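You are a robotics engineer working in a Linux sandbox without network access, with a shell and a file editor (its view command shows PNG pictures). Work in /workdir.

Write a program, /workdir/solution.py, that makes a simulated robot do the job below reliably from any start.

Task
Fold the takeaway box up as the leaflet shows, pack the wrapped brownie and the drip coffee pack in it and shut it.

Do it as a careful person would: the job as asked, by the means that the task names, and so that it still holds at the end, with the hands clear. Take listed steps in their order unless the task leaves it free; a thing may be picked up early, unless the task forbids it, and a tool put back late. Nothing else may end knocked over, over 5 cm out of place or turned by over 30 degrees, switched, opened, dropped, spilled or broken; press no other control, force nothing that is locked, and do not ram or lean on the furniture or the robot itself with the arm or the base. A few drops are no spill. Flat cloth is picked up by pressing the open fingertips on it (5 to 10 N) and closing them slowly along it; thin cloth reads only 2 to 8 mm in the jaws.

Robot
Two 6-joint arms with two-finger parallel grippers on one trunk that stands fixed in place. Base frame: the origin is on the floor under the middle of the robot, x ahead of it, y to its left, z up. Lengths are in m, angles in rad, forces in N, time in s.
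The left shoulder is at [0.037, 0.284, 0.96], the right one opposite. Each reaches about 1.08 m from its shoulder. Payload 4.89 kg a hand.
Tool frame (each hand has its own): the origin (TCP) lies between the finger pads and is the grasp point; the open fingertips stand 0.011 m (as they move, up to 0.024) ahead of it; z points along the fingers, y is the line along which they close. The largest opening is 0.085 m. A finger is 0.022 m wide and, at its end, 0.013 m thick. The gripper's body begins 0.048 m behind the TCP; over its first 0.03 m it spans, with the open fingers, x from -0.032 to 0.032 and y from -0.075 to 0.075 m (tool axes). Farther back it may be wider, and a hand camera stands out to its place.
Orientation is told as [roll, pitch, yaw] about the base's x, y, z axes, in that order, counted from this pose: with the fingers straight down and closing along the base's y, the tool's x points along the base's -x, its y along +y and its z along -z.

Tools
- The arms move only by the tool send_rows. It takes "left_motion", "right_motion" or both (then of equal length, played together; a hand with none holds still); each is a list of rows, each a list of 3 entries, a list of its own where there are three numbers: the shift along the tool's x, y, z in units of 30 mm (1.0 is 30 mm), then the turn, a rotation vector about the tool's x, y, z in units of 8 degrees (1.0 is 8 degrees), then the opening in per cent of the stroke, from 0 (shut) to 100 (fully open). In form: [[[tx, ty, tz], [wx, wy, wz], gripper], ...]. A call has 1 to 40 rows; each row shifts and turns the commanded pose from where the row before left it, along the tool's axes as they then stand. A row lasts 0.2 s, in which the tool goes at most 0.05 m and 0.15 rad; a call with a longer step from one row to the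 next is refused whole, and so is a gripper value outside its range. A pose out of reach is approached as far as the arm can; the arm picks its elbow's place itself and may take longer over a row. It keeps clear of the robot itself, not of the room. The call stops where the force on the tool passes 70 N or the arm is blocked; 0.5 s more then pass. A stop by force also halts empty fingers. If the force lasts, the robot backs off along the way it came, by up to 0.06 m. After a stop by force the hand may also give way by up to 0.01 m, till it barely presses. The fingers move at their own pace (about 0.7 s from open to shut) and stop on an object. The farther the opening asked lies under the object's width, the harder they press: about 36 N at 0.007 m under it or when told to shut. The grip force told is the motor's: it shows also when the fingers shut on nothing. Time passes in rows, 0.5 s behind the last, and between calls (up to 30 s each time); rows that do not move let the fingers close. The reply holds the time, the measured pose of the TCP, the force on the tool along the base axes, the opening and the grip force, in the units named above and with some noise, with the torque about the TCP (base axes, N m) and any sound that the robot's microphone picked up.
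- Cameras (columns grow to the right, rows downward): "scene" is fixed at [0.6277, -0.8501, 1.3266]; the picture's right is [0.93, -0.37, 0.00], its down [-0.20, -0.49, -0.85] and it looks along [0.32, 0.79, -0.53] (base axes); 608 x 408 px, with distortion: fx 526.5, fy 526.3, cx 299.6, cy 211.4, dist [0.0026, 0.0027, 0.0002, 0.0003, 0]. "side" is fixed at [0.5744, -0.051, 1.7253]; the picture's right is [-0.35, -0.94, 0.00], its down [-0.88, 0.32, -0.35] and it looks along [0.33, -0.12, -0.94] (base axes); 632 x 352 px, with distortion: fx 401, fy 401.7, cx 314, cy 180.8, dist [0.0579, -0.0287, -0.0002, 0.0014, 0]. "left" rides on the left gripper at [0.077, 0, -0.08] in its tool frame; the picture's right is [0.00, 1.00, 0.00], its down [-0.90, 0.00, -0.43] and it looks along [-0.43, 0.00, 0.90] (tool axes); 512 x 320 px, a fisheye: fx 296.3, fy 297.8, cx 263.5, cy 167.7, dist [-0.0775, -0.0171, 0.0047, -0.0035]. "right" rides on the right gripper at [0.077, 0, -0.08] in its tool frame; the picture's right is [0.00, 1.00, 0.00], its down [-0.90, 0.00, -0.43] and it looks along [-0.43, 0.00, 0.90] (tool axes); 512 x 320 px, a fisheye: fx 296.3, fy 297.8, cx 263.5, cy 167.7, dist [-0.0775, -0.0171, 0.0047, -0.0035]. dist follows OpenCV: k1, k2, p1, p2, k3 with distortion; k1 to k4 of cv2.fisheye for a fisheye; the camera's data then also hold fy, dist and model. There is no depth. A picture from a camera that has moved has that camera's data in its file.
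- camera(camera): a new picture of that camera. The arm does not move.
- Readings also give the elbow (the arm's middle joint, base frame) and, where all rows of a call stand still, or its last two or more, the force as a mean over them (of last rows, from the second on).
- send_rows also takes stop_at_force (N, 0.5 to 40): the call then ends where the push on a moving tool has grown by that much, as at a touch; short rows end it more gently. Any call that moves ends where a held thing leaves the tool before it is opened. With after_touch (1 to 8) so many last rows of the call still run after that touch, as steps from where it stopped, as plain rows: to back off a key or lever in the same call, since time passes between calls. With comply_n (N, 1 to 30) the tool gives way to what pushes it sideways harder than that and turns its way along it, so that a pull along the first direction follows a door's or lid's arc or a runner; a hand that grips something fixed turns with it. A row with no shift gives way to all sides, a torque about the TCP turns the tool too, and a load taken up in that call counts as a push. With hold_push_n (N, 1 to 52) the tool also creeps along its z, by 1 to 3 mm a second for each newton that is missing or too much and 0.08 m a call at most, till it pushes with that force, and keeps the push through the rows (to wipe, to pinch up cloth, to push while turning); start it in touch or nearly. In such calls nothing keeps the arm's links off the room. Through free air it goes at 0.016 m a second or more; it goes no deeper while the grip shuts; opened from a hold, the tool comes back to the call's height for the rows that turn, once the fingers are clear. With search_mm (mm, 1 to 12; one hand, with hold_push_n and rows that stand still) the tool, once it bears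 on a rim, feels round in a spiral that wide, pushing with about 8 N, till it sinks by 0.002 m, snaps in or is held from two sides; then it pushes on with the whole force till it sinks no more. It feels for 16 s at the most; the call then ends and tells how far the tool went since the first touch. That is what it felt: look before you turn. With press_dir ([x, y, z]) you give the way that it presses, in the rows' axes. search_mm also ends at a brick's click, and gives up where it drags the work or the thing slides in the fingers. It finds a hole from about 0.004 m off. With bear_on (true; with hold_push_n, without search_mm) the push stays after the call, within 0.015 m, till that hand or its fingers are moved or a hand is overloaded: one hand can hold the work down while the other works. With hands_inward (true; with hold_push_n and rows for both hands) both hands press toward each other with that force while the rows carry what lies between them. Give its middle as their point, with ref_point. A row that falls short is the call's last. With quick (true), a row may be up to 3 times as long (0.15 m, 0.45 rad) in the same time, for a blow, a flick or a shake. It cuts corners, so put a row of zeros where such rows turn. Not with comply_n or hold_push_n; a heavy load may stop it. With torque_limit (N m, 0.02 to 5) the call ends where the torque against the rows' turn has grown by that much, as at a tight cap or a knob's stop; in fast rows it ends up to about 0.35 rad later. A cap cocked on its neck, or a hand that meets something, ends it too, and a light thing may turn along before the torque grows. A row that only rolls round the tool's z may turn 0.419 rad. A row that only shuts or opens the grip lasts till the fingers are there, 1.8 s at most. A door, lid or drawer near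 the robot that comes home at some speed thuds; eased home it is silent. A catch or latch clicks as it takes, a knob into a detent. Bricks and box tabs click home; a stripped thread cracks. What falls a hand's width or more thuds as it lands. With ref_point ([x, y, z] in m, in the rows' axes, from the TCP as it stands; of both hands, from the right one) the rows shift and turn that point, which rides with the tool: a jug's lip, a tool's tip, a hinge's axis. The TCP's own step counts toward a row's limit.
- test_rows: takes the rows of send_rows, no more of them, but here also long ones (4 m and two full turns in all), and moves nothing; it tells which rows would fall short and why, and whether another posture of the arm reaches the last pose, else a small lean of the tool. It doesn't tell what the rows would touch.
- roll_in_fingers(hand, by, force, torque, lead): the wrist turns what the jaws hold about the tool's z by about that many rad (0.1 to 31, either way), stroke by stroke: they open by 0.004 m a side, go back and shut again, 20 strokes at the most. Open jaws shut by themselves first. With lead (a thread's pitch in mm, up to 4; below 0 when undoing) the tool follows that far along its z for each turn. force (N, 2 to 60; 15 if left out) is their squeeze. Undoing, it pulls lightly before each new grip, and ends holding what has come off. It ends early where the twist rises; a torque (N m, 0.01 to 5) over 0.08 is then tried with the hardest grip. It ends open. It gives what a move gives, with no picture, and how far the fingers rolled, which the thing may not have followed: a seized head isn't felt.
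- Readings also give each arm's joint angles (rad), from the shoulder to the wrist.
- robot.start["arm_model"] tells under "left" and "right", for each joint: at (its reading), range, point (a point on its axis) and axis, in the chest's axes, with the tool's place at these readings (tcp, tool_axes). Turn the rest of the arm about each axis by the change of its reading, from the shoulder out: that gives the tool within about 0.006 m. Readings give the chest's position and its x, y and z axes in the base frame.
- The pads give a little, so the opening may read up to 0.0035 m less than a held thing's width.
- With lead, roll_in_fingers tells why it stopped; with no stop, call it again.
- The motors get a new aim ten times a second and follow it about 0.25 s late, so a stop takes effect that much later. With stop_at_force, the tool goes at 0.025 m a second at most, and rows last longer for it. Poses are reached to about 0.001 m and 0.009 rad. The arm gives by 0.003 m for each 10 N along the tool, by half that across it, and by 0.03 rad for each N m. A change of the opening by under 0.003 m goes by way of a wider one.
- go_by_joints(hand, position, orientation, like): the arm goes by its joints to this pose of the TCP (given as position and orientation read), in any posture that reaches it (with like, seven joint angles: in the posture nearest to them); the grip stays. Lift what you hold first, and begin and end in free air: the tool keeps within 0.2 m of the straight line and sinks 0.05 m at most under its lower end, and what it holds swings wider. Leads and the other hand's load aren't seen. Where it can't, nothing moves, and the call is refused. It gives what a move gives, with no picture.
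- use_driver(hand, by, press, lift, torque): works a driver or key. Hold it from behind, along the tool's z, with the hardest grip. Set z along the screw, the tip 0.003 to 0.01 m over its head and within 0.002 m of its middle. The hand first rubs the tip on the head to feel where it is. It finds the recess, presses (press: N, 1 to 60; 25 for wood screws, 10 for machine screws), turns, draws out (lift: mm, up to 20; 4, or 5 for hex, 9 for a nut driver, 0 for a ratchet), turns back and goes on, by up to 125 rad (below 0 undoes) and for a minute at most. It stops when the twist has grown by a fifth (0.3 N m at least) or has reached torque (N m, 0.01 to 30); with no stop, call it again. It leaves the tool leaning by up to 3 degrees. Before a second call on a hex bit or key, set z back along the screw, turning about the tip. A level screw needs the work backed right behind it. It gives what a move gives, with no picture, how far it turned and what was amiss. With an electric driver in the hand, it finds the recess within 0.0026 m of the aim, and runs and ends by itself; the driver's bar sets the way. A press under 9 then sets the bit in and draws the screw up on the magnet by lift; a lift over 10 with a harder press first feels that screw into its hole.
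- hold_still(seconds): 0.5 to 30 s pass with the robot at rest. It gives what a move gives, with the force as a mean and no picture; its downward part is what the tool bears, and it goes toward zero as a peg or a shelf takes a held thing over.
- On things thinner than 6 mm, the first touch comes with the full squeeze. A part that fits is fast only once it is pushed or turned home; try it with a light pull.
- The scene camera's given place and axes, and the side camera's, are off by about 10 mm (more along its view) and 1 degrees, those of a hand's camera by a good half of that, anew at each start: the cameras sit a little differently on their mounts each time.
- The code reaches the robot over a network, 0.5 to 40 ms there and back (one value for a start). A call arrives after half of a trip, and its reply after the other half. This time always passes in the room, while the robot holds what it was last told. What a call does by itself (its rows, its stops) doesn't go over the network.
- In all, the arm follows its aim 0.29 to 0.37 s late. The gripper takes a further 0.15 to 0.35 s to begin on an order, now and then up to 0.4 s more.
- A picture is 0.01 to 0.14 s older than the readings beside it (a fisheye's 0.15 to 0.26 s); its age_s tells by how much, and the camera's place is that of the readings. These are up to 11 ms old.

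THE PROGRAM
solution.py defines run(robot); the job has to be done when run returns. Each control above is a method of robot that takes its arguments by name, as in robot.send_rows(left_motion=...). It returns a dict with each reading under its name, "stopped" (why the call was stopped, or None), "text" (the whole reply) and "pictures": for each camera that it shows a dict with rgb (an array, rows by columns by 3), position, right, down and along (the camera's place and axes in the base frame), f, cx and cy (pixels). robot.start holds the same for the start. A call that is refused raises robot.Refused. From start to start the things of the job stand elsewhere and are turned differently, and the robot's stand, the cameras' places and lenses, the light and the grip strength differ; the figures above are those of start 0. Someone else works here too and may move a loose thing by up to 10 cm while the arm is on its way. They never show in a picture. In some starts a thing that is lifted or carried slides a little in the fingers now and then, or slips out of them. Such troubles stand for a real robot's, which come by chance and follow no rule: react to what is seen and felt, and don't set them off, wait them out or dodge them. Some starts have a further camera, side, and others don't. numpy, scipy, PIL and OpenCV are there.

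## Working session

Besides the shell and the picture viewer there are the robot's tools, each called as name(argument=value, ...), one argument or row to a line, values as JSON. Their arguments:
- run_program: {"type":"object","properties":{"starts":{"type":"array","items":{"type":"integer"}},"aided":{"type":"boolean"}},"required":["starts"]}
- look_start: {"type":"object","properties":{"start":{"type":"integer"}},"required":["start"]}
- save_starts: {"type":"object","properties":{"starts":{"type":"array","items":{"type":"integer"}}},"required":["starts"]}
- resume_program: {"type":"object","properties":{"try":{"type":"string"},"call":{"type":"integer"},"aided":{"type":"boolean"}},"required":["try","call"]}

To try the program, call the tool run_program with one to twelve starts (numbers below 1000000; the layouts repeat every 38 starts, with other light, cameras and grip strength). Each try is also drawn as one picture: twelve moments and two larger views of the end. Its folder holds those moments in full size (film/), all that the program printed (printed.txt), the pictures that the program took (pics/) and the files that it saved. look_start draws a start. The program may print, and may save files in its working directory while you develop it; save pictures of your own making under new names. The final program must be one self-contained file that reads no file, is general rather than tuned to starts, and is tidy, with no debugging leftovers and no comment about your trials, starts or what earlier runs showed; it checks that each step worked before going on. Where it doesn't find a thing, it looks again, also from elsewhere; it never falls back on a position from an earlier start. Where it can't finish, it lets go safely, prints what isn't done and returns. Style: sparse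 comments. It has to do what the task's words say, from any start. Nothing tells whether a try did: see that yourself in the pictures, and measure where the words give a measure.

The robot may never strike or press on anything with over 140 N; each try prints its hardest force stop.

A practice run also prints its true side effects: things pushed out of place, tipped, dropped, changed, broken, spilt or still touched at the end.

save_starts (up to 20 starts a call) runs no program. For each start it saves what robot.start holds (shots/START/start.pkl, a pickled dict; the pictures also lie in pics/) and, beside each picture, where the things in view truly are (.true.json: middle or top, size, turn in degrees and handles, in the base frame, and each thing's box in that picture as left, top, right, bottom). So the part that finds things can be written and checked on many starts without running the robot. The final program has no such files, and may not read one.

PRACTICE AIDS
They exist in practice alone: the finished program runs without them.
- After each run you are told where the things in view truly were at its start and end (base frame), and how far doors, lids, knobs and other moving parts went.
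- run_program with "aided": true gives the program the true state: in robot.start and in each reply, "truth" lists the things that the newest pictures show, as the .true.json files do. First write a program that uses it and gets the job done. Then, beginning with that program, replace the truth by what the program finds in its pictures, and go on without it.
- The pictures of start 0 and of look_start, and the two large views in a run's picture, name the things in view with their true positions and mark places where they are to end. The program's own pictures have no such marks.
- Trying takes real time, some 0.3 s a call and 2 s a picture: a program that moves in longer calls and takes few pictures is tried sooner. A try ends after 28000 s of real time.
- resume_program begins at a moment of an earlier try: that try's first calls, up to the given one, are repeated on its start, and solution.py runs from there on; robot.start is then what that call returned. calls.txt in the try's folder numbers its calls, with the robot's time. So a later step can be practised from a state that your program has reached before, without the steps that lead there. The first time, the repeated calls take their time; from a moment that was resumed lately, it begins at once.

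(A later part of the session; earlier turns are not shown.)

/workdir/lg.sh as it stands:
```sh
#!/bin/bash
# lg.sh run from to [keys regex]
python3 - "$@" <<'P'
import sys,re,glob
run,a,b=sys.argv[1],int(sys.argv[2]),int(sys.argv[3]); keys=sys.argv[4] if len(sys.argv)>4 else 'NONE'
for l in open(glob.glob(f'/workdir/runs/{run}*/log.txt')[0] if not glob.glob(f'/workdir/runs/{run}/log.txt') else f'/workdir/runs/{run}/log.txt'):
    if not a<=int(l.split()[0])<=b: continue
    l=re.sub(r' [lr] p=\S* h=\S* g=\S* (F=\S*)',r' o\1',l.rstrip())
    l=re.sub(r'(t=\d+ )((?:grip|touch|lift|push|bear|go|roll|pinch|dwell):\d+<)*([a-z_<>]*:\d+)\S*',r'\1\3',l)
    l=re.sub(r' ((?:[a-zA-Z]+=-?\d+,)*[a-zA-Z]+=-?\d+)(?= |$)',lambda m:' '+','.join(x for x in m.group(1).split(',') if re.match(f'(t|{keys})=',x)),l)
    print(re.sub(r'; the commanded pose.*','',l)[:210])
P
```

run_program(
  starts=[1,4,8,12,16,13,21,25],
  aided=true,
)

```text
start 1: the program ran to its end; ended at 382 s after 222 calls; force stops 0; side effects: none; picture: runs/073_start1/film.png
truly, at the start (base frame, m): takeaway box middle [0.629, -0.205, 0.749], turned -45.0 degrees; wrapped brownie middle [0.475, 0.031, 0.756], turned 77.0 degrees; takeaway box inside top [0.632, -0.202, 0.751], turned -45.0 degrees; drip coffee pack middle [0.917, -0.178, 0.756], turned -150.0 degrees; takeaway box right front ear middle [0.652, -0.329, 0.749], turned to -0.0 degrees (shut 90.0, open 0.0); takeaway box left inner wall middle [0.501, -0.077, 0.749], turned to -0.0 degrees (shut 90.0, open 0.0); takeaway box front wall middle [0.578, -0.257, 0.749], turned to 0.0 degrees (shut 90.0, open 0.0); takeaway box right outer wall middle [0.712, -0.288, 0.749], turned to 0.0 degrees (shut 90.0, open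 0.0); takeaway box right wall top middle [0.735, -0.311, 0.749], turned to -0.0 degrees (shut 90.0, open 0.0); takeaway box right inner wall middle [0.757, -0.333, 0.749], turned to -0.0 degrees (shut 90.0, open 0.0); takeaway box left wall top middle [0.523, -0.099, 0.749], turned to -0.0 degrees (shut 90.0, open 0.0); takeaway box left outer wall middle [0.546, -0.122, 0.749], turned to 0.0 degrees (shut 90.0, open 0.0); takeaway box right back ear middle [0.753, -0.228, 0.749], turned to 0.0 degrees (shut 90.0, open 0.0); takeaway box left back ear middle [0.606, -0.081, 0.749], turned to 0.0 degrees (shut 90.0, open 0.0); takeaway box left front ear middle [0.505, -0.182, 0.749], turned to -0.0 degrees (shut 90.0, open 0.0); takeaway box back wall middle [0.681, -0.153, 0.749], turned to -0.0 degrees (shut 90.0, open 0.0)
truly, at the end (base frame, m): takeaway box middle [0.653, -0.263, 0.749], turned -34.0 degrees; wrapped brownie middle [0.473, 0.068, 0.756], turned 69.0 degrees; takeaway box inside top [0.656, -0.26, 0.751], turned -34.0 degrees; drip coffee pack middle [0.963, -0.241, 0.756], turned -144.0 degrees; takeaway box left inner wall middle [0.504, -0.161, 0.75], turned to -0.0 degrees (shut 90.0, open 0.0); takeaway box left wall top middle [0.53, -0.179, 0.75], turned to 0.5 degrees (shut 90.0, open 0.0); takeaway box right front ear middle [0.705, -0.364, 0.778], turned to -39.1 degrees (shut 90.0, open 0.0); takeaway box left front ear middle [0.541, -0.252, 0.778], turned to -41.3 degrees (shut 90.0, open 0.0); takeaway box right inner wall middle [0.803, -0.366, 0.75], turned to -0.1 degrees (shut 90.0, open 0.0); takeaway box left lid wing middle [0.622, -0.136, 0.831], turned to 0.0 degrees (shut 90.0, open 0.0); takeaway box left outer wall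 middle [0.556, -0.197, 0.75], turned to 0.1 degrees (shut 90.0, open 0.0); takeaway box right wall top middle [0.777, -0.348, 0.75], turned to 0.5 degrees (shut 90.0, open 0.0); takeaway box left back ear middle [0.607, -0.157, 0.774], turned to -44.7 degrees (shut 90.0, open 0.0); takeaway box right outer wall middle [0.75, -0.33, 0.749], turned to -0.0 degrees (shut 90.0, open 0.0); takeaway box right lid wing middle [0.784, -0.246, 0.831], turned to 0.3 degrees (shut 90.0, open 0.0); takeaway box right back ear middle [0.769, -0.268, 0.774], turned to -43.9 degrees (shut 90.0, open 0.0)
truly, parts that move: takeaway box right front ear turns from 90 (shut) to 0 (open) degrees: -0 at the start, -69.7 to 0.1 on the way, -39.1 at the end; takeaway box left inner wall turns from 90 (shut) to 0 (open) degrees: -0 at the start, -0 to -0 on the way, -0 at the end; takeaway box front wall turns from 90 (shut) to 0 (open) degrees: 0 at the start, 0 to 159.5 on the way, 94.4 at the end; takeaway box right outer wall turns from 90 (shut) to 0 (open) degrees: 0 at the start, 0 to 0.3 on the way, -0 at the end; takeaway box right wall top turns from 90 (shut) to 0 (open) degrees: -0 at the start, -0.3 to 0.5 on the way, 0.5 at the end; takeaway box right inner wall turns from 90 (shut) to 0 (open) degrees: -0 at the start, -0.3 to 0.1 on the way, -0.1 at the end; takeaway box left wall top turns from 90 (shut) to 0 (open) degrees: -0 at the start, -0 to 0.5 on the way, 0.5 at the end; takeaway box left outer wall turns from 90 (shut) to 0 (open) degrees: 0 at the start, 0 to 0.1 on the way, 0.1 at the end
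While trying to fold the left ears: a pose is out of reach
   withdraw at call 166 ['fold_ears:991', 'go:412', 'move:408']
While trying to fold the left ears: a pose is out of reach
   withdraw at call 182 ['fold_ears:991', 'go:412', 'move:408']
While trying to fold the left ears: a pose is out of reach
   withdraw at call 199 ['fold_ears:991', 'go:412', 'move:408']
While trying to fold the left ears: a pose is out of reach
   withdraw at call 215 ['fold_ears:991', 'go:412', 'move:408']
FAILED at call 221 Failed('gave up') []
real 859 sim 382.5

start 4: the program ran to its end; ended at 948 s after 488 calls; force stops 0; side effects: none; picture: runs/073_start4/film.png
truly, at the start (base frame, m): takeaway box middle [0.7, -0.134, 0.749], turned -45.0 degrees; wrapped brownie middle [0.652, 0.172, 0.756], turned 13.0 degrees; takeaway box inside top [0.703, -0.132, 0.751], turned -45.0 degrees; drip coffee pack middle [0.974, -0.125, 0.756], turned 54.0 degrees; takeaway box right front ear middle [0.723, -0.258, 0.749], turned to -0.0 degrees (shut 90.0, open 0.0); takeaway box front wall middle [0.649, -0.186, 0.749], turned to 0.0 degrees (shut 90.0, open 0.0); takeaway box right outer wall middle [0.783, -0.218, 0.749], turned to 0.0 degrees (shut 90.0, open 0.0); takeaway box right wall top middle [0.806, -0.24, 0.749], turned to -0.0 degrees (shut 90.0, open 0.0); takeaway box right inner wall middle [0.828, -0.263, 0.749], turned to -0.0 degrees (shut 90.0, open 0.0); takeaway box left front ear middle [0.576, -0.112, 0.749], turned to -0.0 degrees (shut 90.0, open 0.0); takeaway box right back ear middle [0.824, -0.157, 0.749], turned to 0.0 degrees (shut 90.0, open 0.0); takeaway box back wall middle [0.752, -0.083, 0.749], turned to -0.0 degrees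 (shut 90.0, open 0.0); takeaway box left outer wall middle [0.617, -0.051, 0.749], turned to 0.0 degrees (shut 90.0, open 0.0); box board middle [0.76, -0.074, 0.744], turned -45.0 degrees; rental dock leaflet middle [0.473, 0.536, 1.418], turned -45.0 degrees; takeaway box left wall top middle [0.594, -0.029, 0.749], turned to -0.0 degrees (shut 90.0, open 0.0)
truly, at the end (base frame, m): takeaway box middle [0.58, -0.061, 0.749], turned -71.0 degrees; wrapped brownie middle [0.579, -0.061, 0.775], turned -71.0 degrees; takeaway box inside top [0.583, -0.06, 0.751], turned -71.0 degrees; drip coffee pack middle [0.581, -0.069, 0.759], turned 108.0 degrees; takeaway box right wall top middle [0.607, -0.142, 0.808], turned to 84.1 degrees (shut 90.0, open 0.0); takeaway box right outer wall middle [0.608, -0.145, 0.779], turned to 89.5 degrees (shut 90.0, open 0.0); takeaway box right lid wing middle [0.607, -0.132, 0.785], turned to 93.2 degrees (shut 90.0, open 0.0); takeaway box right inner wall middle [0.606, -0.138, 0.78], turned to 95.1 degrees (shut 90.0, open 0.0); takeaway box right front ear middle [0.583, -0.15, 0.777], turned to 89.3 degrees (shut 90.0, open 0.0); takeaway box right back ear middle [0.631, -0.134, 0.777], turned to 89.3 degrees (shut 90.0, open 0.0); takeaway box lid middle [0.581, -0.06, 0.805], turned to 93.4 degrees (shut 90.0, open 0.0); takeaway box front wall middle [0.538, -0.075, 0.778], turned to 90.9 degrees (shut 90.0, open 0.0); takeaway box tuck flap middle [0.541, -0.074, 0.777], turned to 85.9 degrees (shut 90.0, open 0.0); takeaway box back wall middle [0.621, -0.047, 0.779], turned to 89.7 degrees (shut 90.0, open 0.0); takeaway box left front ear middle [0.529, 0.012, 0.777], turned to 89.3 degrees (shut 90.0, open 0.0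); takeaway box left wall top middle [0.552, 0.02, 0.808], turned to 82.8 degrees (shut 90.0, open 0.0)
truly, parts that move: takeaway box right front ear turns from 90 (shut) to 0 (open) degrees: -0 at the start, -68 to 151.6 on the way, 89.3 at the end; takeaway box front wall turns from 90 (shut) to 0 (open) degrees: 0 at the start, 0 to 159.1 on the way, 90.9 at the end; takeaway box right outer wall turns from 90 (shut) to 0 (open) degrees: 0 at the start, -0.1 to 90.5 on the way, 89.5 at the end; takeaway box right wall top turns from 90 (shut) to 0 (open) degrees: -0 at the start, -0.2 to 97.9 on the way, 84.1 at the end; takeaway box right inner wall turns from 90 (shut) to 0 (open) degrees: -0 at the start, -0.4 to 106.8 on the way, 95.1 at the end; takeaway box left front ear turns from 90 (shut) to 0 (open) degrees: -0 at the start, -72.3 to 153.7 on the way, 89.3 at the end; takeaway box right back ear turns from 90 (shut) to 0 (open) degrees: 0 at the start, -73.9 to 152.2 on the way, 89.3 at the end; takeaway box back wall turns from 90 (shut) to 0 (open) degrees: -0 at the start, -0.1 to 159.6 on the way, 89.7 at the end
real 2131 sim 947.8

start 8: the program ran to its end; ended at 935 s after 446 calls; force stops 0; side effects: none; picture: runs/073_start8/film.png
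truly, at the start (base frame, m): takeaway box middle [0.832, 0.004, 0.749], turned 139.0 degrees; wrapped brownie middle [0.89, 0.211, 0.756], turned -96.0 degrees; takeaway box inside top [0.83, 0.001, 0.751], turned 139.0 degrees; drip coffee pack middle [0.869, -0.306, 0.756], turned -152.0 degrees; takeaway box right inner wall middle [0.695, 0.122, 0.749], turned to -0.0 degrees (shut 90.0, open 0.0); takeaway box right wall top middle [0.718, 0.102, 0.749], turned to -0.0 degrees (shut 90.0, open 0.0); takeaway box right outer wall middle [0.743, 0.081, 0.749], turned to 0.0 degrees (shut 90.0, open 0.0); takeaway box tuck flap middle [0.694, -0.157, 0.749], turned to -0.0 degrees (shut 90.0, open 0.0); takeaway box right front ear middle [0.8, 0.126, 0.749], turned to -0.0 degrees (shut 90.0, open 0.0); takeaway box right back ear middle [0.707, 0.018, 0.749], turned to 0.0 degrees (shut 90.0, open 0.0); takeaway box left lid wing middle [0.812, -0.169, 0.749], turned to 0.0 degrees (shut 90.0, open 0.0); takeaway box lid middle [0.738, -0.106, 0.749], turned to -0.0 degrees (shut 90.0, open 0.0); takeaway box right lid wing middle [0.664, -0.041, 0.749], turned to 0.0 degrees (shut 90.0, open 0.0); takeaway box left back ear middle [0.864, -0.118, 0.749], turned to 0.0 degrees (shut 90.0, open 0.0); takeaway box back wall middle [0.784, -0.052, 0.749], turned to -0.0 degrees (shut 90.0, open 0.0); takeaway box front wall middle [0.879, 0.059, 0.749], turned to 0.0 degrees (shut 90.0, open 0.0)
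truly, at the end (base frame, m): takeaway box middle [0.69, -0.037, 0.749], turned -89.0 degrees; wrapped brownie middle [0.689, -0.034, 0.775], turned -90.0 degrees; takeaway box inside top [0.694, -0.037, 0.751], turned -89.0 degrees; drip coffee pack middle [0.69, -0.048, 0.759], turned -90.0 degrees; takeaway box right wall top middle [0.691, -0.123, 0.808], turned to 83.6 degrees (shut 90.0, open 0.0); takeaway box right lid wing middle [0.694, -0.114, 0.785], turned to 89.8 degrees (shut 90.0, open 0.0); takeaway box right outer wall middle [0.691, -0.126, 0.779], turned to 89.5 degrees (shut 90.0, open 0.0); takeaway box right inner wall middle [0.691, -0.119, 0.78], turned to 95.7 degrees (shut 90.0, open 0.0); takeaway box right front ear middle [0.666, -0.123, 0.777], turned to 89.3 degrees (shut 90.0, open 0.0); takeaway box right back ear middle [0.716, -0.122, 0.777], turned to 89.3 degrees (shut 90.0, open 0.0); takeaway box lid middle [0.691, -0.037, 0.806], turned to 92.0 degrees (shut 90.0, open 0.0); takeaway box tuck flap middle [0.649, -0.038, 0.778], turned to 87.5 degrees (shut 90.0, open 0.0); takeaway box front wall middle [0.646, -0.038, 0.778], turned to 90.1 degrees (shut 90.0, open 0.0); takeaway box back wall middle [0.734, -0.037, 0.779], turned to 90.4 degrees (shut 90.0, open 0.0); takeaway box left wall top middle [0.689, 0.048, 0.808], turned to 83.8 degrees (shut 90.0, open 0.0); takeaway box left front ear middle [0.664, 0.047, 0.777], turned to 89.3 degrees (shut 90.0, open 0.0)
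truly, parts that move: takeaway box right inner wall turns from 90 (shut) to 0 (open) degrees: -0 at the start, -1.7 to 107.9 on the way, 95.7 at the end; takeaway box right wall top turns from 90 (shut) to 0 (open) degrees: -0 at the start, -1.6 to 98.1 on the way, 83.6 at the end; takeaway box right outer wall turns from 90 (shut) to 0 (open) degrees: 0 at the start, -0.1 to 90.5 on the way, 89.5 at the end; takeaway box tuck flap turns from 90 (shut) to 0 (open) degrees: -0 at the start, -0.9 to 108.2 on the way, 87.5 at the end; takeaway box right front ear turns from 90 (shut) to 0 (open) degrees: -0 at the start, -68.7 to 155.4 on the way, 89.3 at the end; takeaway box right back ear turns from 90 (shut) to 0 (open) degrees: 0 at the start, -64.1 to 151.3 on the way, 89.3 at the end; takeaway box left lid wing turns from 90 (shut) to 0 (open) degrees: 0 at the start, -0.2 to 157.9 on the way, 93.4 at the end; takeaway box lid turns from 90 (shut) to 0 (open) degrees: -0 at the start, -84 to 93 on the way, 92 at the end
real 2061 sim 934.6

start 12: the program ran to its end; ended at 953 s after 463 calls; force stops 0; side effects: none; picture: runs/073_start12/film.png
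truly, at the start (base frame, m): takeaway box middle [0.742, -0.038, 0.749], turned -89.0 degrees; wrapped brownie middle [0.787, 0.227, 0.756], turned 133.0 degrees; takeaway box inside top [0.746, -0.038, 0.751], turned -89.0 degrees; drip coffee pack middle [0.957, -0.276, 0.756], turned -115.0 degrees; takeaway box right inner wall middle [0.744, -0.22, 0.749], turned to -0.0 degrees (shut 90.0, open 0.0); takeaway box right front ear middle [0.672, -0.143, 0.749], turned to -0.0 degrees (shut 90.0, open 0.0); takeaway box right wall top middle [0.744, -0.188, 0.749], turned to -0.0 degrees (shut 90.0, open 0.0); takeaway box right outer wall middle [0.743, -0.156, 0.749], turned to 0.0 degrees (shut 90.0, open 0.0); takeaway box left inner wall middle [0.74, 0.143, 0.749], turned to -0.0 degrees (shut 90.0, open 0.0); takeaway box right back ear middle [0.814, -0.141, 0.749], turned to 0.0 degrees (shut 90.0, open 0.0); takeaway box front wall middle [0.669, -0.039, 0.749], turned to 0.0 degrees (shut 90.0, open 0.0); takeaway box left wall top middle [0.74, 0.111, 0.749], turned to -0.0 degrees (shut 90.0, open 0.0); takeaway box left front ear middle [0.669, 0.064, 0.749], turned to -0.0 degrees (shut 90.0, open 0.0); takeaway box left outer wall middle [0.741, 0.079, 0.749], turned to 0.0 degrees (shut 90.0, open 0.0); takeaway box right lid wing middle [0.887, -0.135, 0.749], turned to 0.0 degrees (shut 90.0, open 0.0); takeaway box back wall middle [0.815, -0.038, 0.749], turned to -0.0 degrees (shut 90.0, open 0.0)
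truly, at the end (base frame, m): takeaway box middle [0.689, -0.041, 0.749], turned -85.0 degrees; wrapped brownie middle [0.688, -0.034, 0.775], turned 95.0 degrees; takeaway box inside top [0.693, -0.04, 0.751], turned -85.0 degrees; drip coffee pack middle [0.689, -0.052, 0.759], turned -86.0 degrees; takeaway box right wall top middle [0.697, -0.125, 0.808], turned to 82.7 degrees (shut 90.0, open 0.0); takeaway box right lid wing middle [0.698, -0.116, 0.785], turned to 92.4 degrees (shut 90.0, open 0.0); takeaway box right outer wall middle [0.697, -0.129, 0.779], turned to 89.6 degrees (shut 90.0, open 0.0); takeaway box right inner wall middle [0.696, -0.122, 0.78], turned to 96.5 degrees (shut 90.0, open 0.0); takeaway box right front ear middle [0.671, -0.128, 0.777], turned to 89.3 degrees (shut 90.0, open 0.0); takeaway box right back ear middle [0.721, -0.123, 0.776], turned to 89.4 degrees (shut 90.0, open 0.0); takeaway box lid middle [0.689, -0.041, 0.806], turned to 90.9 degrees (shut 90.0, open 0.0); takeaway box tuck flap middle [0.648, -0.044, 0.779], turned to 88.7 degrees (shut 90.0, open 0.0); takeaway box front wall middle [0.645, -0.045, 0.778], turned to 89.1 degrees (shut 90.0, open 0.0); takeaway box back wall middle [0.732, -0.037, 0.779], turned to 91.3 degrees (shut 90.0, open 0.0); takeaway box left wall top middle [0.682, 0.044, 0.808], turned to 85.4 degrees (shut 90.0, open 0.0); takeaway box left front ear middle [0.656, 0.042, 0.777], turned to 89.4 degrees (shut 90.0, open 0.0)
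truly, parts that move: takeaway box right inner wall turns from 90 (shut) to 0 (open) degrees: -0 at the start, -0 to 109.2 on the way, 96.5 at the end; takeaway box right front ear turns from 90 (shut) to 0 (open) degrees: -0 at the start, -68.3 to 155.3 on the way, 89.3 at the end; takeaway box right wall top turns from 90 (shut) to 0 (open) degrees: -0 at the start, -0 to 98.1 on the way, 82.7 at the end; takeaway box right outer wall turns from 90 (shut) to 0 (open) degrees: 0 at the start, -0.1 to 90.5 on the way, 89.6 at the end; takeaway box left inner wall turns from 90 (shut) to 0 (open) degrees: -0 at the start, -0.3 to 108.9 on the way, 93.9 at the end; takeaway box right back ear turns from 90 (shut) to 0 (open) degrees: 0 at the start, -75 to 149.6 on the way, 89.4 at the end; takeaway box front wall turns from 90 (shut) to 0 (open) degrees: 0 at the start, -0.1 to 158.8 on the way, 89.1 at the end; takeaway box left wall top turns from 90 (shut) to 0 (open) degrees: -0 at the start, -0.2 to 97.8 on the way, 85.4 at the end
While trying to pack the brownie: the load slipped out of the fingers
   withdraw at call 379 ['<lambda>:1447', 'pack:1247', 'arrive:415', 'go:412', 'move:399']
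real 2036 sim 953.2

start 16: the program ran to its end; ended at 913 s after 461 calls; force stops 0; side effects: none; picture: runs/073_start16/film.png
truly, at the start (base frame, m): takeaway box middle [0.8, 0.01, 0.749], turned -90.0 degrees; wrapped brownie middle [1.013, 0.208, 0.756], turned -128.0 degrees; takeaway box inside top [0.804, 0.01, 0.751], turned -90.0 degrees; drip coffee pack middle [0.921, -0.247, 0.756], turned 37.0 degrees; takeaway box left inner wall middle [0.8, 0.191, 0.749], turned to -0.0 degrees (shut 90.0, open 0.0); takeaway box left wall top middle [0.8, 0.16, 0.749], turned to -0.0 degrees (shut 90.0, open 0.0); takeaway box left front ear middle [0.729, 0.114, 0.749], turned to -0.0 degrees (shut 90.0, open 0.0); takeaway box left outer wall middle [0.8, 0.128, 0.749], turned to 0.0 degrees (shut 90.0, open 0.0); takeaway box left back ear middle [0.871, 0.114, 0.749], turned to 0.0 degrees (shut 90.0, open 0.0); takeaway box right front ear middle [0.729, -0.094, 0.749], turned to -0.0 degrees (shut 90.0, open 0.0); takeaway box front wall middle [0.727, 0.01, 0.749], turned to 0.0 degrees (shut 90.0, open 0.0); takeaway box left lid wing middle [0.944, 0.108, 0.749], turned to 0.0 degrees (shut 90.0, open 0.0); takeaway box right inner wall middle [0.8, -0.171, 0.749], turned to -0.0 degrees (shut 90.0, open 0.0); takeaway box right wall top middle [0.8, -0.14, 0.749], turned to -0.0 degrees (shut 90.0, open 0.0); takeaway box right outer wall middle [0.8, -0.108, 0.749], turned to 0.0 degrees (shut 90.0, open 0.0); takeaway box back wall middle [0.873, 0.01, 0.749], turned to -0.0 degrees (shut 90.0, open 0.0)
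truly, at the end (base frame, m): takeaway box middle [0.748, 0.005, 0.749], turned -98.0 degrees; wrapped brownie middle [0.746, 0.009, 0.775], turned 82.0 degrees; takeaway box inside top [0.752, 0.004, 0.751], turned -98.0 degrees; drip coffee pack middle [0.748, -0.005, 0.759], turned 84.0 degrees; takeaway box right wall top middle [0.737, -0.08, 0.808], turned to 84.4 degrees (shut 90.0, open 0.0); takeaway box right lid wing middle [0.739, -0.07, 0.786], turned to 94.2 degrees (shut 90.0, open 0.0); takeaway box right outer wall middle [0.736, -0.083, 0.779], turned to 89.5 degrees (shut 90.0, open 0.0); takeaway box right front ear middle [0.711, -0.076, 0.777], turned to 89.3 degrees (shut 90.0, open 0.0); takeaway box right inner wall middle [0.737, -0.076, 0.78], turned to 94.8 degrees (shut 90.0, open 0.0); takeaway box right back ear middle [0.761, -0.083, 0.776], turned to 89.3 degrees (shut 90.0, open 0.0); takeaway box lid middle [0.748, 0.004, 0.806], turned to 90.4 degrees (shut 90.0, open 0.0); takeaway box tuck flap middle [0.707, 0.01, 0.779], turned to 89.2 degrees (shut 90.0, open 0.0); takeaway box front wall middle [0.704, 0.011, 0.778], turned to 88.2 degrees (shut 90.0, open 0.0); takeaway box back wall middle [0.791, -0.001, 0.779], turned to 91.3 degrees (shut 90.0, open 0.0); takeaway box left wall top middle [0.76, 0.089, 0.808], turned to 83.7 degrees (shut 90.0, open 0.0); takeaway box left front ear middle [0.734, 0.092, 0.777], turned to 89.5 degrees (shut 90.0, open 0.0)
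truly, parts that move: takeaway box left inner wall turns from 90 (shut) to 0 (open) degrees: -0 at the start, -0.3 to 106.9 on the way, 95.5 at the end; takeaway box left wall top turns from 90 (shut) to 0 (open) degrees: -0 at the start, -0.2 to 98.1 on the way, 83.7 at the end; takeaway box left front ear turns from 90 (shut) to 0 (open) degrees: -0 at the start, -69.4 to 153 on the way, 89.5 at the end; takeaway box left outer wall turns from 90 (shut) to 0 (open) degrees: 0 at the start, -0.1 to 90.5 on the way, 89.5 at the end; takeaway box left back ear turns from 90 (shut) to 0 (open) degrees: 0 at the start, -66.3 to 151.4 on the way, 89.3 at the end; takeaway box right front ear turns from 90 (shut) to 0 (open) degrees: -0 at the start, -66.2 to 151 on the way, 89.3 at the end; takeaway box front wall turns from 90 (shut) to 0 (open) degrees: 0 at the start, 0 to 158.2 on the way, 88.2 at the end; takeaway box left lid wing turns from 90 (shut) to 0 (open) degrees: 0 at the start, 0 to 157.7 on the way, 92.5 at the end
real 2095 sim 912.9

start 13: the program ran to its end; ended at 747 s after 394 calls; force stops 0; side effects: none; picture: runs/073_start13/film.png
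truly, at the start (base frame, m): takeaway box middle [0.793, -0.139, 0.749], turned -91.0 degrees; wrapped brownie middle [0.886, 0.155, 0.756], turned -86.0 degrees; takeaway box inside top [0.797, -0.139, 0.751], turned -91.0 degrees; drip coffee pack middle [0.993, -0.352, 0.756], turned -73.0 degrees; takeaway box right front ear middle [0.72, -0.242, 0.749], turned to -0.0 degrees (shut 90.0, open 0.0); takeaway box right inner wall middle [0.79, -0.32, 0.749], turned to -0.0 degrees (shut 90.0, open 0.0); takeaway box right wall top middle [0.79, -0.289, 0.749], turned to -0.0 degrees (shut 90.0, open 0.0); takeaway box right outer wall middle [0.791, -0.257, 0.749], turned to 0.0 degrees (shut 90.0, open 0.0); takeaway box front wall middle [0.72, -0.138, 0.749], turned to 0.0 degrees (shut 90.0, open 0.0); takeaway box right back ear middle [0.862, -0.244, 0.749], turned to 0.0 degrees (shut 90.0, open 0.0); takeaway box left front ear middle [0.724, -0.034, 0.749], turned to -0.0 degrees (shut 90.0, open 0.0); takeaway box left inner wall middle [0.796, 0.042, 0.749], turned to -0.0 degrees (shut 90.0, open 0.0); takeaway box left wall top middle [0.796, 0.011, 0.749], turned to -0.0 degrees (shut 90.0, open 0.0); takeaway box back wall middle [0.866, -0.141, 0.749], turned to -0.0 degrees (shut 90.0, open 0.0); takeaway box left outer wall middle [0.795, -0.022, 0.749], turned to 0.0 degrees (shut 90.0, open 0.0); box board middle [0.878, -0.141, 0.744], turned -91.0 degrees
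truly, at the end (base frame, m): takeaway box middle [0.751, -0.12, 0.749], turned -79.0 degrees; wrapped brownie middle [0.887, 0.155, 0.756], turned -86.0 degrees; takeaway box inside top [0.755, -0.119, 0.751], turned -79.0 degrees; drip coffee pack middle [0.994, -0.352, 0.756], turned -73.0 degrees; takeaway box left inner wall middle [0.716, 0.058, 0.75], turned to -0.1 degrees (shut 90.0, open 0.0); takeaway box left wall top middle [0.722, 0.028, 0.75], turned to 0.7 degrees (shut 90.0, open 0.0); takeaway box right inner wall middle [0.775, -0.241, 0.806], turned to 77.8 degrees (shut 90.0, open 0.0); takeaway box left lid wing middle [0.804, -0.01, 0.838], turned to 0.1 degrees (shut 90.0, open 0.0); takeaway box right wall top middle [0.778, -0.257, 0.782], turned to 23.2 degrees (shut 90.0, open 0.0); takeaway box left outer wall middle [0.729, -0.004, 0.749], turned to -0.0 degrees (shut 90.0, open 0.0); takeaway box left front ear middle [0.711, -0.041, 0.777], turned to 90.0 degrees (shut 90.0, open 0.0); takeaway box right front ear middle [0.743, -0.208, 0.777], turned to 88.1 degrees (shut 90.0, open 0.0); takeaway box left back ear middle [0.759, -0.031, 0.777], turned to 89.0 degrees (shut 90.0, open 0.0); takeaway box right outer wall middle [0.773, -0.231, 0.764], turned to 30.4 degrees (shut 90.0, open 0.0); takeaway box right lid wing middle [0.841, -0.202, 0.838], turned to 1.1 degrees (shut 90.0, open 0.0); takeaway box right back ear middle [0.792, -0.199, 0.777], turned to 88.1 degrees (shut 90.0, open 0.0)
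truly, parts that move: takeaway box right front ear turns from 90 (shut) to 0 (open) degrees: -0 at the start, -68.1 to 153.4 on the way, 88.1 at the end; takeaway box right inner wall turns from 90 (shut) to 0 (open) degrees: -0 at the start, -0.1 to 130.3 on the way, 77.8 at the end; takeaway box right wall top turns from 90 (shut) to 0 (open) degrees: -0 at the start, -5.4 to 94.8 on the way, 23.2 at the end; takeaway box right outer wall turns from 90 (shut) to 0 (open) degrees: 0 at the start, 0 to 90.5 on the way, 30.4 at the end; takeaway box front wall turns from 90 (shut) to 0 (open) degrees: 0 at the start, 0 to 159 on the way, 90.8 at the end; takeaway box right back ear turns from 90 (shut) to 0 (open) degrees: 0 at the start, -77 to 153.9 on the way, 88.1 at the end; takeaway box left front ear turns from 90 (shut) to 0 (open) degrees: -0 at the start, -72.3 to 152.2 on the way, 90 at the end; takeaway box left inner wall turns from 90 (shut) to 0 (open) degrees: -0 at the start, -0.1 to -0 on the way, -0.1 at the end
While trying to lock the right side: the doubled side wall was missed
   withdraw at call 274 ['lock_side:1048', 'pinch:852']
While trying to lock the right side: the doubled side wall was missed
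   withdraw at call 316 ['lock_side:1048', 'pinch:852']
While trying to lock the right side: the doubled side wall was missed
   withdraw at call 350 ['lock_side:1048', 'pinch:852']
While trying to lock the right side: the doubled side wall was missed
   withdraw at call 383 ['lock_side:1048', 'pinch:852']
FAILED at call 393 Failed('gave up') []
real 1655 sim 746.6

start 21: the program ran to its end; ended at 651 s after 331 calls; force stops 0; side effects: none; picture: runs/073_start21/film.png
truly, at the start (base frame, m): takeaway box middle [0.747, 0.04, 0.749], turned -84.0 degrees; wrapped brownie middle [0.967, 0.276, 0.756], turned 149.0 degrees; takeaway box inside top [0.751, 0.04, 0.751], turned -84.0 degrees; drip coffee pack middle [0.864, -0.237, 0.756], turned -170.0 degrees; takeaway box right front ear middle [0.688, -0.071, 0.749], turned to -0.0 degrees (shut 90.0, open 0.0); takeaway box right inner wall middle [0.767, -0.14, 0.749], turned to -0.0 degrees (shut 90.0, open 0.0); takeaway box right wall top middle [0.764, -0.109, 0.749], turned to -0.0 degrees (shut 90.0, open 0.0); takeaway box right outer wall middle [0.76, -0.077, 0.749], turned to 0.0 degrees (shut 90.0, open 0.0); takeaway box front wall middle [0.675, 0.032, 0.749], turned to 0.0 degrees (shut 90.0, open 0.0); takeaway box right back ear middle [0.829, -0.055, 0.749], turned to 0.0 degrees (shut 90.0, open 0.0); takeaway box back wall middle [0.82, 0.048, 0.749], turned to -0.0 degrees (shut 90.0, open 0.0); takeaway box left front ear middle [0.665, 0.135, 0.749], turned to -0.0 degrees (shut 90.0, open 0.0); takeaway box right lid wing middle [0.901, -0.041, 0.749], turned to 0.0 degrees (shut 90.0, open 0.0); box board middle [0.835, 0.06, 0.744], turned -90.0 degrees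; takeaway box left outer wall middle [0.734, 0.157, 0.749], turned to 0.0 degrees (shut 90.0, open 0.0)
truly, at the end (base frame, m): takeaway box middle [0.709, 0.044, 0.749], turned -96.0 degrees; wrapped brownie middle [0.967, 0.276, 0.756], turned 149.0 degrees; takeaway box inside top [0.713, 0.043, 0.751], turned -96.0 degrees; drip coffee pack middle [0.864, -0.237, 0.756], turned -170.0 degrees; takeaway box right wall top middle [0.693, -0.099, 0.766], turned to 88.4 degrees (shut 90.0, open 0.0); takeaway box right inner wall middle [0.696, -0.075, 0.784], turned to 47.4 degrees (shut 90.0, open 0.0); takeaway box left inner wall middle [0.73, 0.224, 0.75], turned to -0.1 degrees (shut 90.0, open 0.0); takeaway box left wall top middle [0.726, 0.193, 0.75], turned to 0.7 degrees (shut 90.0, open 0.0); takeaway box right outer wall middle [0.696, -0.072, 0.756], turned to 12.8 degrees (shut 90.0, open 0.0); takeaway box left front ear middle [0.693, 0.131, 0.777], turned to 91.0 degrees (shut 90.0, open 0.0); takeaway box right lid wing middle [0.776, -0.062, 0.836], turned to 1.1 degrees (shut 90.0, open 0.0); takeaway box right front ear middle [0.674, -0.038, 0.777], turned to 90.1 degrees (shut 90.0, open 0.0); takeaway box left outer wall middle [0.722, 0.161, 0.749], turned to -0.0 degrees (shut 90.0, open 0.0); takeaway box right back ear middle [0.726, -0.044, 0.778], turned to 89.1 degrees (shut 90.0, open 0.0); takeaway box left lid wing middle [0.798, 0.132, 0.836], turned to 0.1 degrees (shut 90.0, open 0.0); takeaway box left back ear middle [0.745, 0.125, 0.778], turned to 89.7 degrees (shut 90.0, open 0.0)
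truly, parts that move: takeaway box right front ear turns from 90 (shut) to 0 (open) degrees: -0 at the start, -68.3 to 151.8 on the way, 90.1 at the end; takeaway box right inner wall turns from 90 (shut) to 0 (open) degrees: -0 at the start, -11 to 82.6 on the way, 47.4 at the end; takeaway box right wall top turns from 90 (shut) to 0 (open) degrees: -0 at the start, -0 to 152.8 on the way, 88.4 at the end; takeaway box right outer wall turns from 90 (shut) to 0 (open) degrees: 0 at the start, -0.1 to 90.5 on the way, 12.8 at the end; takeaway box front wall turns from 90 (shut) to 0 (open) degrees: 0 at the start, 0 to 158.9 on the way, 89 at the end; takeaway box right back ear turns from 90 (shut) to 0 (open) degrees: 0 at the start, -76.9 to 150.6 on the way, 89.1 at the end; takeaway box back wall turns from 90 (shut) to 0 (open) degrees: -0 at the start, -0 to 160.6 on the way, 86.5 at the end; takeaway box left front ear turns from 90 (shut) to 0 (open) degrees: -0 at the start, -71.7 to 154.3 on the way, 91 at the end
While trying to lock the right side: the doubled side wall was missed
   withdraw at call 218 ['lock_side:1048', 'pinch:852']
While trying to lock the right side: the doubled side wall was missed
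   withdraw at call 254 ['lock_side:1048', 'pinch:852']
While trying to lock the right side: the doubled side wall was missed
   withdraw at call 287 ['lock_side:1048', 'pinch:852']
While trying to lock the right side: the doubled side wall was missed
   withdraw at call 320 ['lock_side:1048', 'pinch:852']
FAILED at call 330 Failed('gave up') []
real 1502 sim 650.8

start 25: the program ran to its end; ended at 918 s after 445 calls; force stops 0; side effects: none; picture: runs/073_start25/film.png
truly, at the start (base frame, m): takeaway box middle [0.8, 0.01, 0.749], turned -90.0 degrees; wrapped brownie middle [0.879, 0.241, 0.756], turned 92.0 degrees; takeaway box inside top [0.804, 0.01, 0.751], turned -90.0 degrees; drip coffee pack middle [0.961, -0.259, 0.756], turned 174.0 degrees; takeaway box right front ear middle [0.729, -0.094, 0.749], turned to -0.0 degrees (shut 90.0, open 0.0); takeaway box left inner wall middle [0.8, 0.191, 0.749], turned to -0.0 degrees (shut 90.0, open 0.0); takeaway box left front ear middle [0.729, 0.114, 0.749], turned to -0.0 degrees (shut 90.0, open 0.0); takeaway box left wall top middle [0.8, 0.16, 0.749], turned to -0.0 degrees (shut 90.0, open 0.0); takeaway box right inner wall middle [0.8, -0.171, 0.749], turned to -0.0 degrees (shut 90.0, open 0.0); takeaway box left outer wall middle [0.8, 0.128, 0.749], turned to 0.0 degrees (shut 90.0, open 0.0); takeaway box right wall top middle [0.8, -0.14, 0.749], turned to -0.0 degrees (shut 90.0, open 0.0); takeaway box right outer wall middle [0.8, -0.108, 0.749], turned to 0.0 degrees (shut 90.0, open 0.0); takeaway box front wall middle [0.727, 0.01, 0.749], turned to 0.0 degrees (shut 90.0, open 0.0); takeaway box left back ear middle [0.871, 0.114, 0.749], turned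 to 0.0 degrees (shut 90.0, open 0.0)
truly, at the end (base frame, m): takeaway box middle [0.758, -0.052, 0.749], turned -98.0 degrees; wrapped brownie middle [0.759, -0.048, 0.775], turned 82.0 degrees; takeaway box inside top [0.761, -0.052, 0.751], turned -98.0 degrees; drip coffee pack middle [0.756, -0.063, 0.759], turned -97.0 degrees; takeaway box right wall top middle [0.746, -0.136, 0.808], turned to 82.8 degrees (shut 90.0, open 0.0); takeaway box right lid wing middle [0.749, -0.127, 0.787], turned to 93.9 degrees (shut 90.0, open 0.0); takeaway box right outer wall middle [0.745, -0.14, 0.779], turned to 89.6 degrees (shut 90.0, open 0.0); takeaway box right inner wall middle [0.746, -0.133, 0.78], turned to 96.4 degrees (shut 90.0, open 0.0); takeaway box right front ear middle [0.721, -0.133, 0.777], turned to 89.3 degrees (shut 90.0, open 0.0); takeaway box right back ear middle [0.771, -0.14, 0.777], turned to 89.3 degrees (shut 90.0, open 0.0); takeaway box lid middle [0.759, -0.052, 0.807], turned to 89.9 degrees (shut 90.0, open 0.0); takeaway box tuck flap middle [0.717, -0.046, 0.782], turned to 89.7 degrees (shut 90.0, open 0.0); takeaway box front wall middle [0.714, -0.046, 0.778], turned to 90.1 degrees (shut 90.0, open 0.0); takeaway box back wall middle [0.801, -0.058, 0.779], turned to 90.3 degrees (shut 90.0, open 0.0); takeaway box left wall top middle [0.769, 0.032, 0.808], turned to 82.4 degrees (shut 90.0, open 0.0); takeaway box left front ear middle [0.744, 0.036, 0.777], turned to 89.3 degrees (shut 90.0, open 0.0)
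truly, parts that move: takeaway box right front ear turns from 90 (shut) to 0 (open) degrees: -0 at the start, -66.6 to 151.2 on the way, 89.3 at the end; takeaway box left inner wall turns from 90 (shut) to 0 (open) degrees: -0 at the start, -0 to 102.4 on the way, 96.9 at the end; takeaway box left front ear turns from 90 (shut) to 0 (open) degrees: -0 at the start, -70.4 to 155.2 on the way, 89.3 at the end; takeaway box left wall top turns from 90 (shut) to 0 (open) degrees: -0 at the start, -0.1 to 98.9 on the way, 82.4 at the end; takeaway box right inner wall turns from 90 (shut) to 0 (open) degrees: -0 at the start, -0 to 108.2 on the way, 96.4 at the end; takeaway box left outer wall turns from 90 (shut) to 0 (open) degrees: 0 at the start, -0.1 to 90.5 on the way, 89.6 at the end; takeaway box right wall top turns from 90 (shut) to 0 (open) degrees: -0 at the start, -0 to 98 on the way, 82.8 at the end; takeaway box right outer wall turns from 90 (shut) to 0 (open) degrees: 0 at the start, -0.1 to 90.5 on the way, 89.6 at the end
real 2001 sim 917.5
```

```bash
cd /workdir; sed -n '/== 3/,/withdraw/p' runs/073_start21/report.txt | sed 's/cof\[[^]]*\] bro\[[^]]*\]//' | cut -c1-200; ./lg.sh 073_start21 165 219 'front|back|eFR|eBR|oR|tR|iR'
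```

```text
== 3 raise the front wall (call 71)
#80 t=157 look 0.70 at 719,40,-8 err [-0.2, 0.3, 0.0, 0.7]  back=80/80 lid=-42/-43 eBL=-40/-44 eBR=-40/-43
#102 t=196 look 0.79 at 721,40,-7 err [-0.4, -0.4, -0.2, -0.0]  front=97/94 back=80/80 lid=-42/-43 eFL=-40/-40 eBL=-40/-43 eFR=-40/-38 eBR=-40/?
== 4 fold the left ears (call 102)
#106 t=202 look 0.79 at 716,41,-8 err [-1.4, 0.1, -0.2, 0.3]  front=97/? back=80/? lid=-42/? eFL=-40/-40 eBL=-40/-43 eFR=-40/-38 eBR=-40/-43
#113 t=214 look 0.76 at 716,42,-8 err [-1.5, 0.5, -0.2, 0.2]  front=97/94 back=80/80 lid=-42/-43 eFL=-40/-40 eBL=-40/? eFR=-40/-38 eBR=-40/-43
#135 t=270 look 0.82 at 715,41,-8 err [-0.9, 0.3, 0.1, 0.4]  front=85/84 back=80/81 lid=-42/-43 eFL=90/91 eBL=90/? eFR=-40/-38 eBR=-40/-43
== 5 fold the right ears (call 135)
#139 t=276 look 0.81 at 714,41,-7 err [-1.1, -0.2, 0.1, 0.7]  front=85/? back=80/? lid=-42/? eFL=90/91 eBL=90/90 eFR=-40/-38 eBR=-40/-43
#146 t=288 look 0.78 at 715,40,-7 err [-0.1, -0.6, 0.1, 0.6]  front=85/84 back=80/81 lid=-42/-44 eFL=90/91 eBL=90/90 eFR=-40/-38 eBR=-40/?
#168 t=343 look 0.83 at 714,41,-7 err [-0.5, -0.6, -0.1, 0.7]  front=85/84 back=80/82 lid=-42/-44 eFL=90/91 eBL=90/90 eFR=90/90 eBR=90/?
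== 6 square the walls (call 168)
#176 t=363 look 0.81 at 714,40,-7 err [-0.7, -0.8, -0.1, 0.8]  front=90/93 back=94/93 lid=-42/-42 eFL=90/91 eBL=90/90 eFR=90/90 eBR=90/?
== 7 raise the right side (call 176)
#195 t=401 look 0.78 at 715,41,-7 err [-0.4, -0.3, -0.1, 0.7]  front=90/93 back=94/93 lid=-42/-42 eFL=90/91 eBL=90/90 eFR=90/? eBR=90/? oR=51/? iR=21/18
== 8 lock the right side (call 195)
While trying to lock the right side: the doubled side wall was missed
   withdraw at call 218 ['lock_side:1048', 'pinch:852']
165 t=338 fold_ear:985 oF=[0,0,34] oF=[-1,0,0] eBR=150,eFR=90,back=84,front=84
166 t=341 fold_ear:986 oF=[1,0,34] r* p=[20,-172,69] h=44.8 g=0.2/30 F=[0,0,0] front=84,eBR=89,back=82
167 t=343 look:780 oF=[1,0,34] r* p=[-29,-148,192] h=155.9 g=85.4/0 F=[0,-1,0] front=84,back=82,eFR=90
169 t=347 square_walls:1002 oF=[1,0,34] r* p=[-79,-52,63] h=36.1 g=0.1/31 F=[0,-1,0] eFR=90,front=84,back=82,eBR=89
170 t=350 square_walls:1003 oF=[1,0,34] r* p=[-63,-55,66] h=38.7 g=0.1/31 F=[0,0,0] eFR=90,front=93,back=82,eBR=89 stopped in row 7 (right hand): the force on the tool changed by as much as was asked
171 t=351 square_walls:1004 oF=[1,-1,34] r* p=[-78,-51,62] h=35.8 g=0.1/31 F=[0,0,0] front=93,eFR=90,back=82,eBR=89
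172 t=354 square_walls:1005 oF=[1,0,34] r* p=[141,-104,112] h=88.7 g=0.1/30 F=[-1,0,0] front=93,back=82
173 t=358 square_walls:1006 oF=[1,0,34] r* p=[80,-105,131] h=107.2 g=0.1/31 F=[2,-1,0] front=93,back=93,eBR=89
174 t=360 square_walls:1007 oF=[0,0,33] r* p=[120,-174,124] h=99.7 g=0.1/31 F=[0,0,0] front=93,back=93,eBR=89
175 t=363 look:780 oF=[1,0,36] r* p=[-28,-147,192] h=156.8 g=85.3/0 F=[0,0,0] front=93,back=93,eFR=90
177 t=367 lift_edge:903 oF=[0,-1,36] r* p=[0,-232,62] h=37.7 g=0.1/29 F=[1,0,0] front=93,back=93
178 t=368 lift_edge:905 oF=[1,-1,36] r* p=[0,-232,30] h=6.0 g=0.1/29 F=[0,1,0] front=93,back=93
179 t=369 lift_edge:905 oF=[0,0,36] r* p=[0,-232,30] h=6.1 g=0.1/28 F=[0,0,-1] front=93,back=93
180 t=370 lift_edge:906 oF=[1,0,35] r* p=[0,-229,24] h=0.0 g=0.1/28 F=[-1,0,0] front=93,back=93
181 t=371 lift_edge:909 oF=[0,-1,36] r* p=[0,-222,24] h=0.1 g=0.1/28 F=[0,-4,3] front=93,back=93
182 t=372 lift_edge:909 oF=[1,0,36] r* p=[0,-222,24] h=0.1 g=0.1/28 F=[-1,-9,4] front=93,back=93
183 t=373 lift_edge:909 oF=[1,0,34] r* p=[0,-222,24] h=0.0 g=0.1/28 F=[-1,-15,5] front=93,back=93
184 t=374 lift_edge:912 oF=[1,0,36] r* p=[0,-222,25] h=0.5 g=0.1/28 F=[0,-13,1] front=93,back=93
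185 t=375 lift_edge:912 oF=[0,0,35] r* p=[0,-222,29] h=5.1 g=0.1/28 F=[0,-11,0] iR=3,tR=3,front=93,back=93
186 t=375 lift_edge:912 oF=[0,1,36] r* p=[0,-221,35] h=10.8 g=0.1/28 F=[0,-12,2] iR=6,tR=5,front=93,back=93
187 t=376 lift_edge:912 oF=[0,0,34] r* p=[0,-219,42] h=17.5 g=0.1/28 F=[-1,-12,2] iR=9,tR=8,front=93,back=93
188 t=378 lift_edge:916 oF=[0,0,36] r* p=[0,-198,69] h=45.1 g=0.1/28 F=[0,-3,1] iR=38,tR=14,front=93,back=93,oR=2,eBR=89
189 t=379 raise_side:1014 oF=[0,1,36] r* p=[-2,-222,50] h=25.9 g=0.1/29 F=[1,0,0] iR=16,front=93,back=93
190 t=380 raise_side:1017 oF=[0,0,36] r* p=[0,-231,26] h=2.3 g=0.1/28 F=[-1,0,0] iR=16,front=93,back=93
191 t=387 raise_side:1018 oF=[0,1,35] r* p=[0,-71,123] h=98.9 g=0.1/29 F=[1,0,0] iR=32,tR=9,front=93,back=93,oR=90,eFR=90,eBR=89
192 t=396 raise_side:1019 oF=[0,1,36] oF=[1,0,1] iR=31,tR=9,front=93,back=93,oR=90,eFR=90,eBR=90
193 t=398 raise_side:1020 oF=[0,1,35] r* p=[1,-220,167] h=142.9 g=0.1/28 F=[0,0,0] front=93,back=93,iR=18,tR=1
194 t=401 look:780 oF=[0,0,36] r* p=[-27,-149,191] h=155.8 g=85.2/0 F=[-1,0,0] front=93,back=93,iR=18,tR=1
196 t=404 lock_side:1027 oF=[0,0,35] r* p=[0,-202,47] h=27.4 g=0.0/27 F=[-1,-1,0] iR=18,tR=1,front=93,back=93,oR=50,eBR=89
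197 t=408 lock_side:1032 oF=[1,0,36] r* p=[1,-147,76] h=54.7 g=0.0/27 F=[0,0,-1] iR=18,tR=1,oR=61,eBR=89,eFR=90,front=93,back=93
198 t=410 lock_side:1033 oF=[0,1,36] r* p=[1,-108,92] h=68.1 g=0.0/28 F=[-1,0,-1] iR=18,tR=1,oR=89,eBR=89,eFR=90,front=93,back=93
199 t=412 lock_side:1034 oF=[0,0,34] r* p=[0,-124,74] h=37.8 g=47.8/0 F=[0,-1,1] tR=4,iR=21,oR=89,eFR=90,eBR=89,front=93,back=93
200 t=413 lock_side:1035 oF=[1,0,35] r* p=[0,-107,73] h=39.5 g=48.9/2 F=[-2,-2,6] tR=42,oR=90,iR=31,eFR=90,eBR=90,front=93,back=92
201 t=415 lock_side:1036 oF=[2,0,34] r* p=[0,-101,74] h=45.4 g=50.8/7 F=[-4,2,18] tR=69,oR=90,iR=23,eFR=90,eBR=90,front=93,back=92
202 t=420 lock_side:1037 oF=[1,1,34] oF=[-4,4,17] tR=77,oR=88,iR=15,eFR=90,eBR=89,front=93,back=92
203 t=422 lock_side:1038 oF=[0,1,35] r* p=[0,-88,56] h=28.3 g=53.0/1 F=[-1,0,4] tR=79,iR=26,oR=73,eFR=90,eBR=89,front=93,back=93
204 t=425 lock_side:1040 oF=[0,0,35] r* p=[1,-77,53] h=28.5 g=43.5/5 F=[1,-9,8] tR=70,oR=90,iR=22,eFR=90,eBR=89,front=93,back=92
205 t=427 lock_side:1040 oF=[2,0,34] r* p=[1,-77,53] h=28.9 g=41.2/15 F=[-7,-5,26] tR=67,oR=90,iR=26,eFR=90,eBR=90,front=93,back=92
206 t=429 lock_side:1040 oF=[3,1,33] r* p=[1,-77,52] h=28.7 g=40.9/13 F=[-8,0,35] tR=65,oR=90,iR=28,eBR=90,eFR=90,back=92,front=93
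207 t=430 lock_side:1041 oF=[3,1,34] r* p=[1,-77,52] h=28.7 g=40.9/14 F=[-5,9,32] tR=65,oR=90,iR=28,eBR=89,eFR=90,back=92,front=93
208 t=431 lock_side:1042 oF=[3,0,33] r* p=[1,-78,52] h=28.7 g=40.4/12 F=[-6,7,32] tR=66,oR=89,iR=28,eBR=89,eFR=90,front=93,back=92
209 t=432 lock_side:1045 oF=[2,1,34] r* p=[2,-83,53] h=27.7 g=38.6/4 F=[-3,-8,8] tR=72,oR=85,iR=26,eBR=89,eFR=90,front=93,back=92 stopped in row 4 (right hand): the held thing left the tool
210 t=435 lock_side:1045 oF=[2,1,34] r* p=[2,-84,50] h=24.7 g=38.4/17 F=[-1,4,30] tR=73,oR=84,iR=26,eBR=89,eFR=90,front=93,back=92
211 t=436 lock_side:1047 oF=[2,0,34] r* p=[1,-82,44] h=20.5 g=35.5/14 F=[-3,-2,23] oR=89,tR=96,iR=18,eBR=89,eFR=90,front=91,back=91
212 t=438 lock_side:1045 oF=[2,1,35] r* p=[1,-85,45] h=19.4 g=36.2/15 F=[0,2,19] oR=84,tR=90,iR=21,eBR=89,eFR=89,front=91,back=91
213 t=440 lock_side:1047 oF=[2,1,34] r* p=[2,-82,43] h=20.2 g=35.4/14 F=[0,-2,22] oR=88,tR=97,iR=18,eBR=89,eFR=89,front=91,back=91
214 t=442 lock_side:1045 oF=[1,0,34] r* p=[2,-85,45] h=19.4 g=35.4/15 F=[1,4,17] oR=84,tR=90,iR=21,eBR=89,eFR=89,front=91,back=91
215 t=444 lock_side:1047 oF=[2,0,34] r* p=[1,-83,43] h=20.4 g=35.4/14 F=[-3,-3,22] oR=88,tR=96,iR=19,eBR=89,eFR=89,front=91,back=91
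216 t=446 lock_side:1045 oF=[2,0,34] r* p=[1,-85,45] h=19.3 g=35.4/15 F=[-1,3,20] oR=84,tR=90,iR=22,eBR=89,eFR=89,front=91,back=91
217 t=447 lock_side:1047 oF=[2,0,34] r* p=[2,-82,43] h=20.4 g=35.4/13 F=[-3,-3,22] oR=88,tR=97,iR=18,eBR=89,eFR=89,front=91,back=91
218 t=449 lock_side:1048 oF=[1,1,34] r* p=[2,-82,43] h=20.4 g=35.4/14 F=[-2,-3,24] oR=88,tR=97,iR=18,eBR=89,eFR=89,front=91,back=91
```

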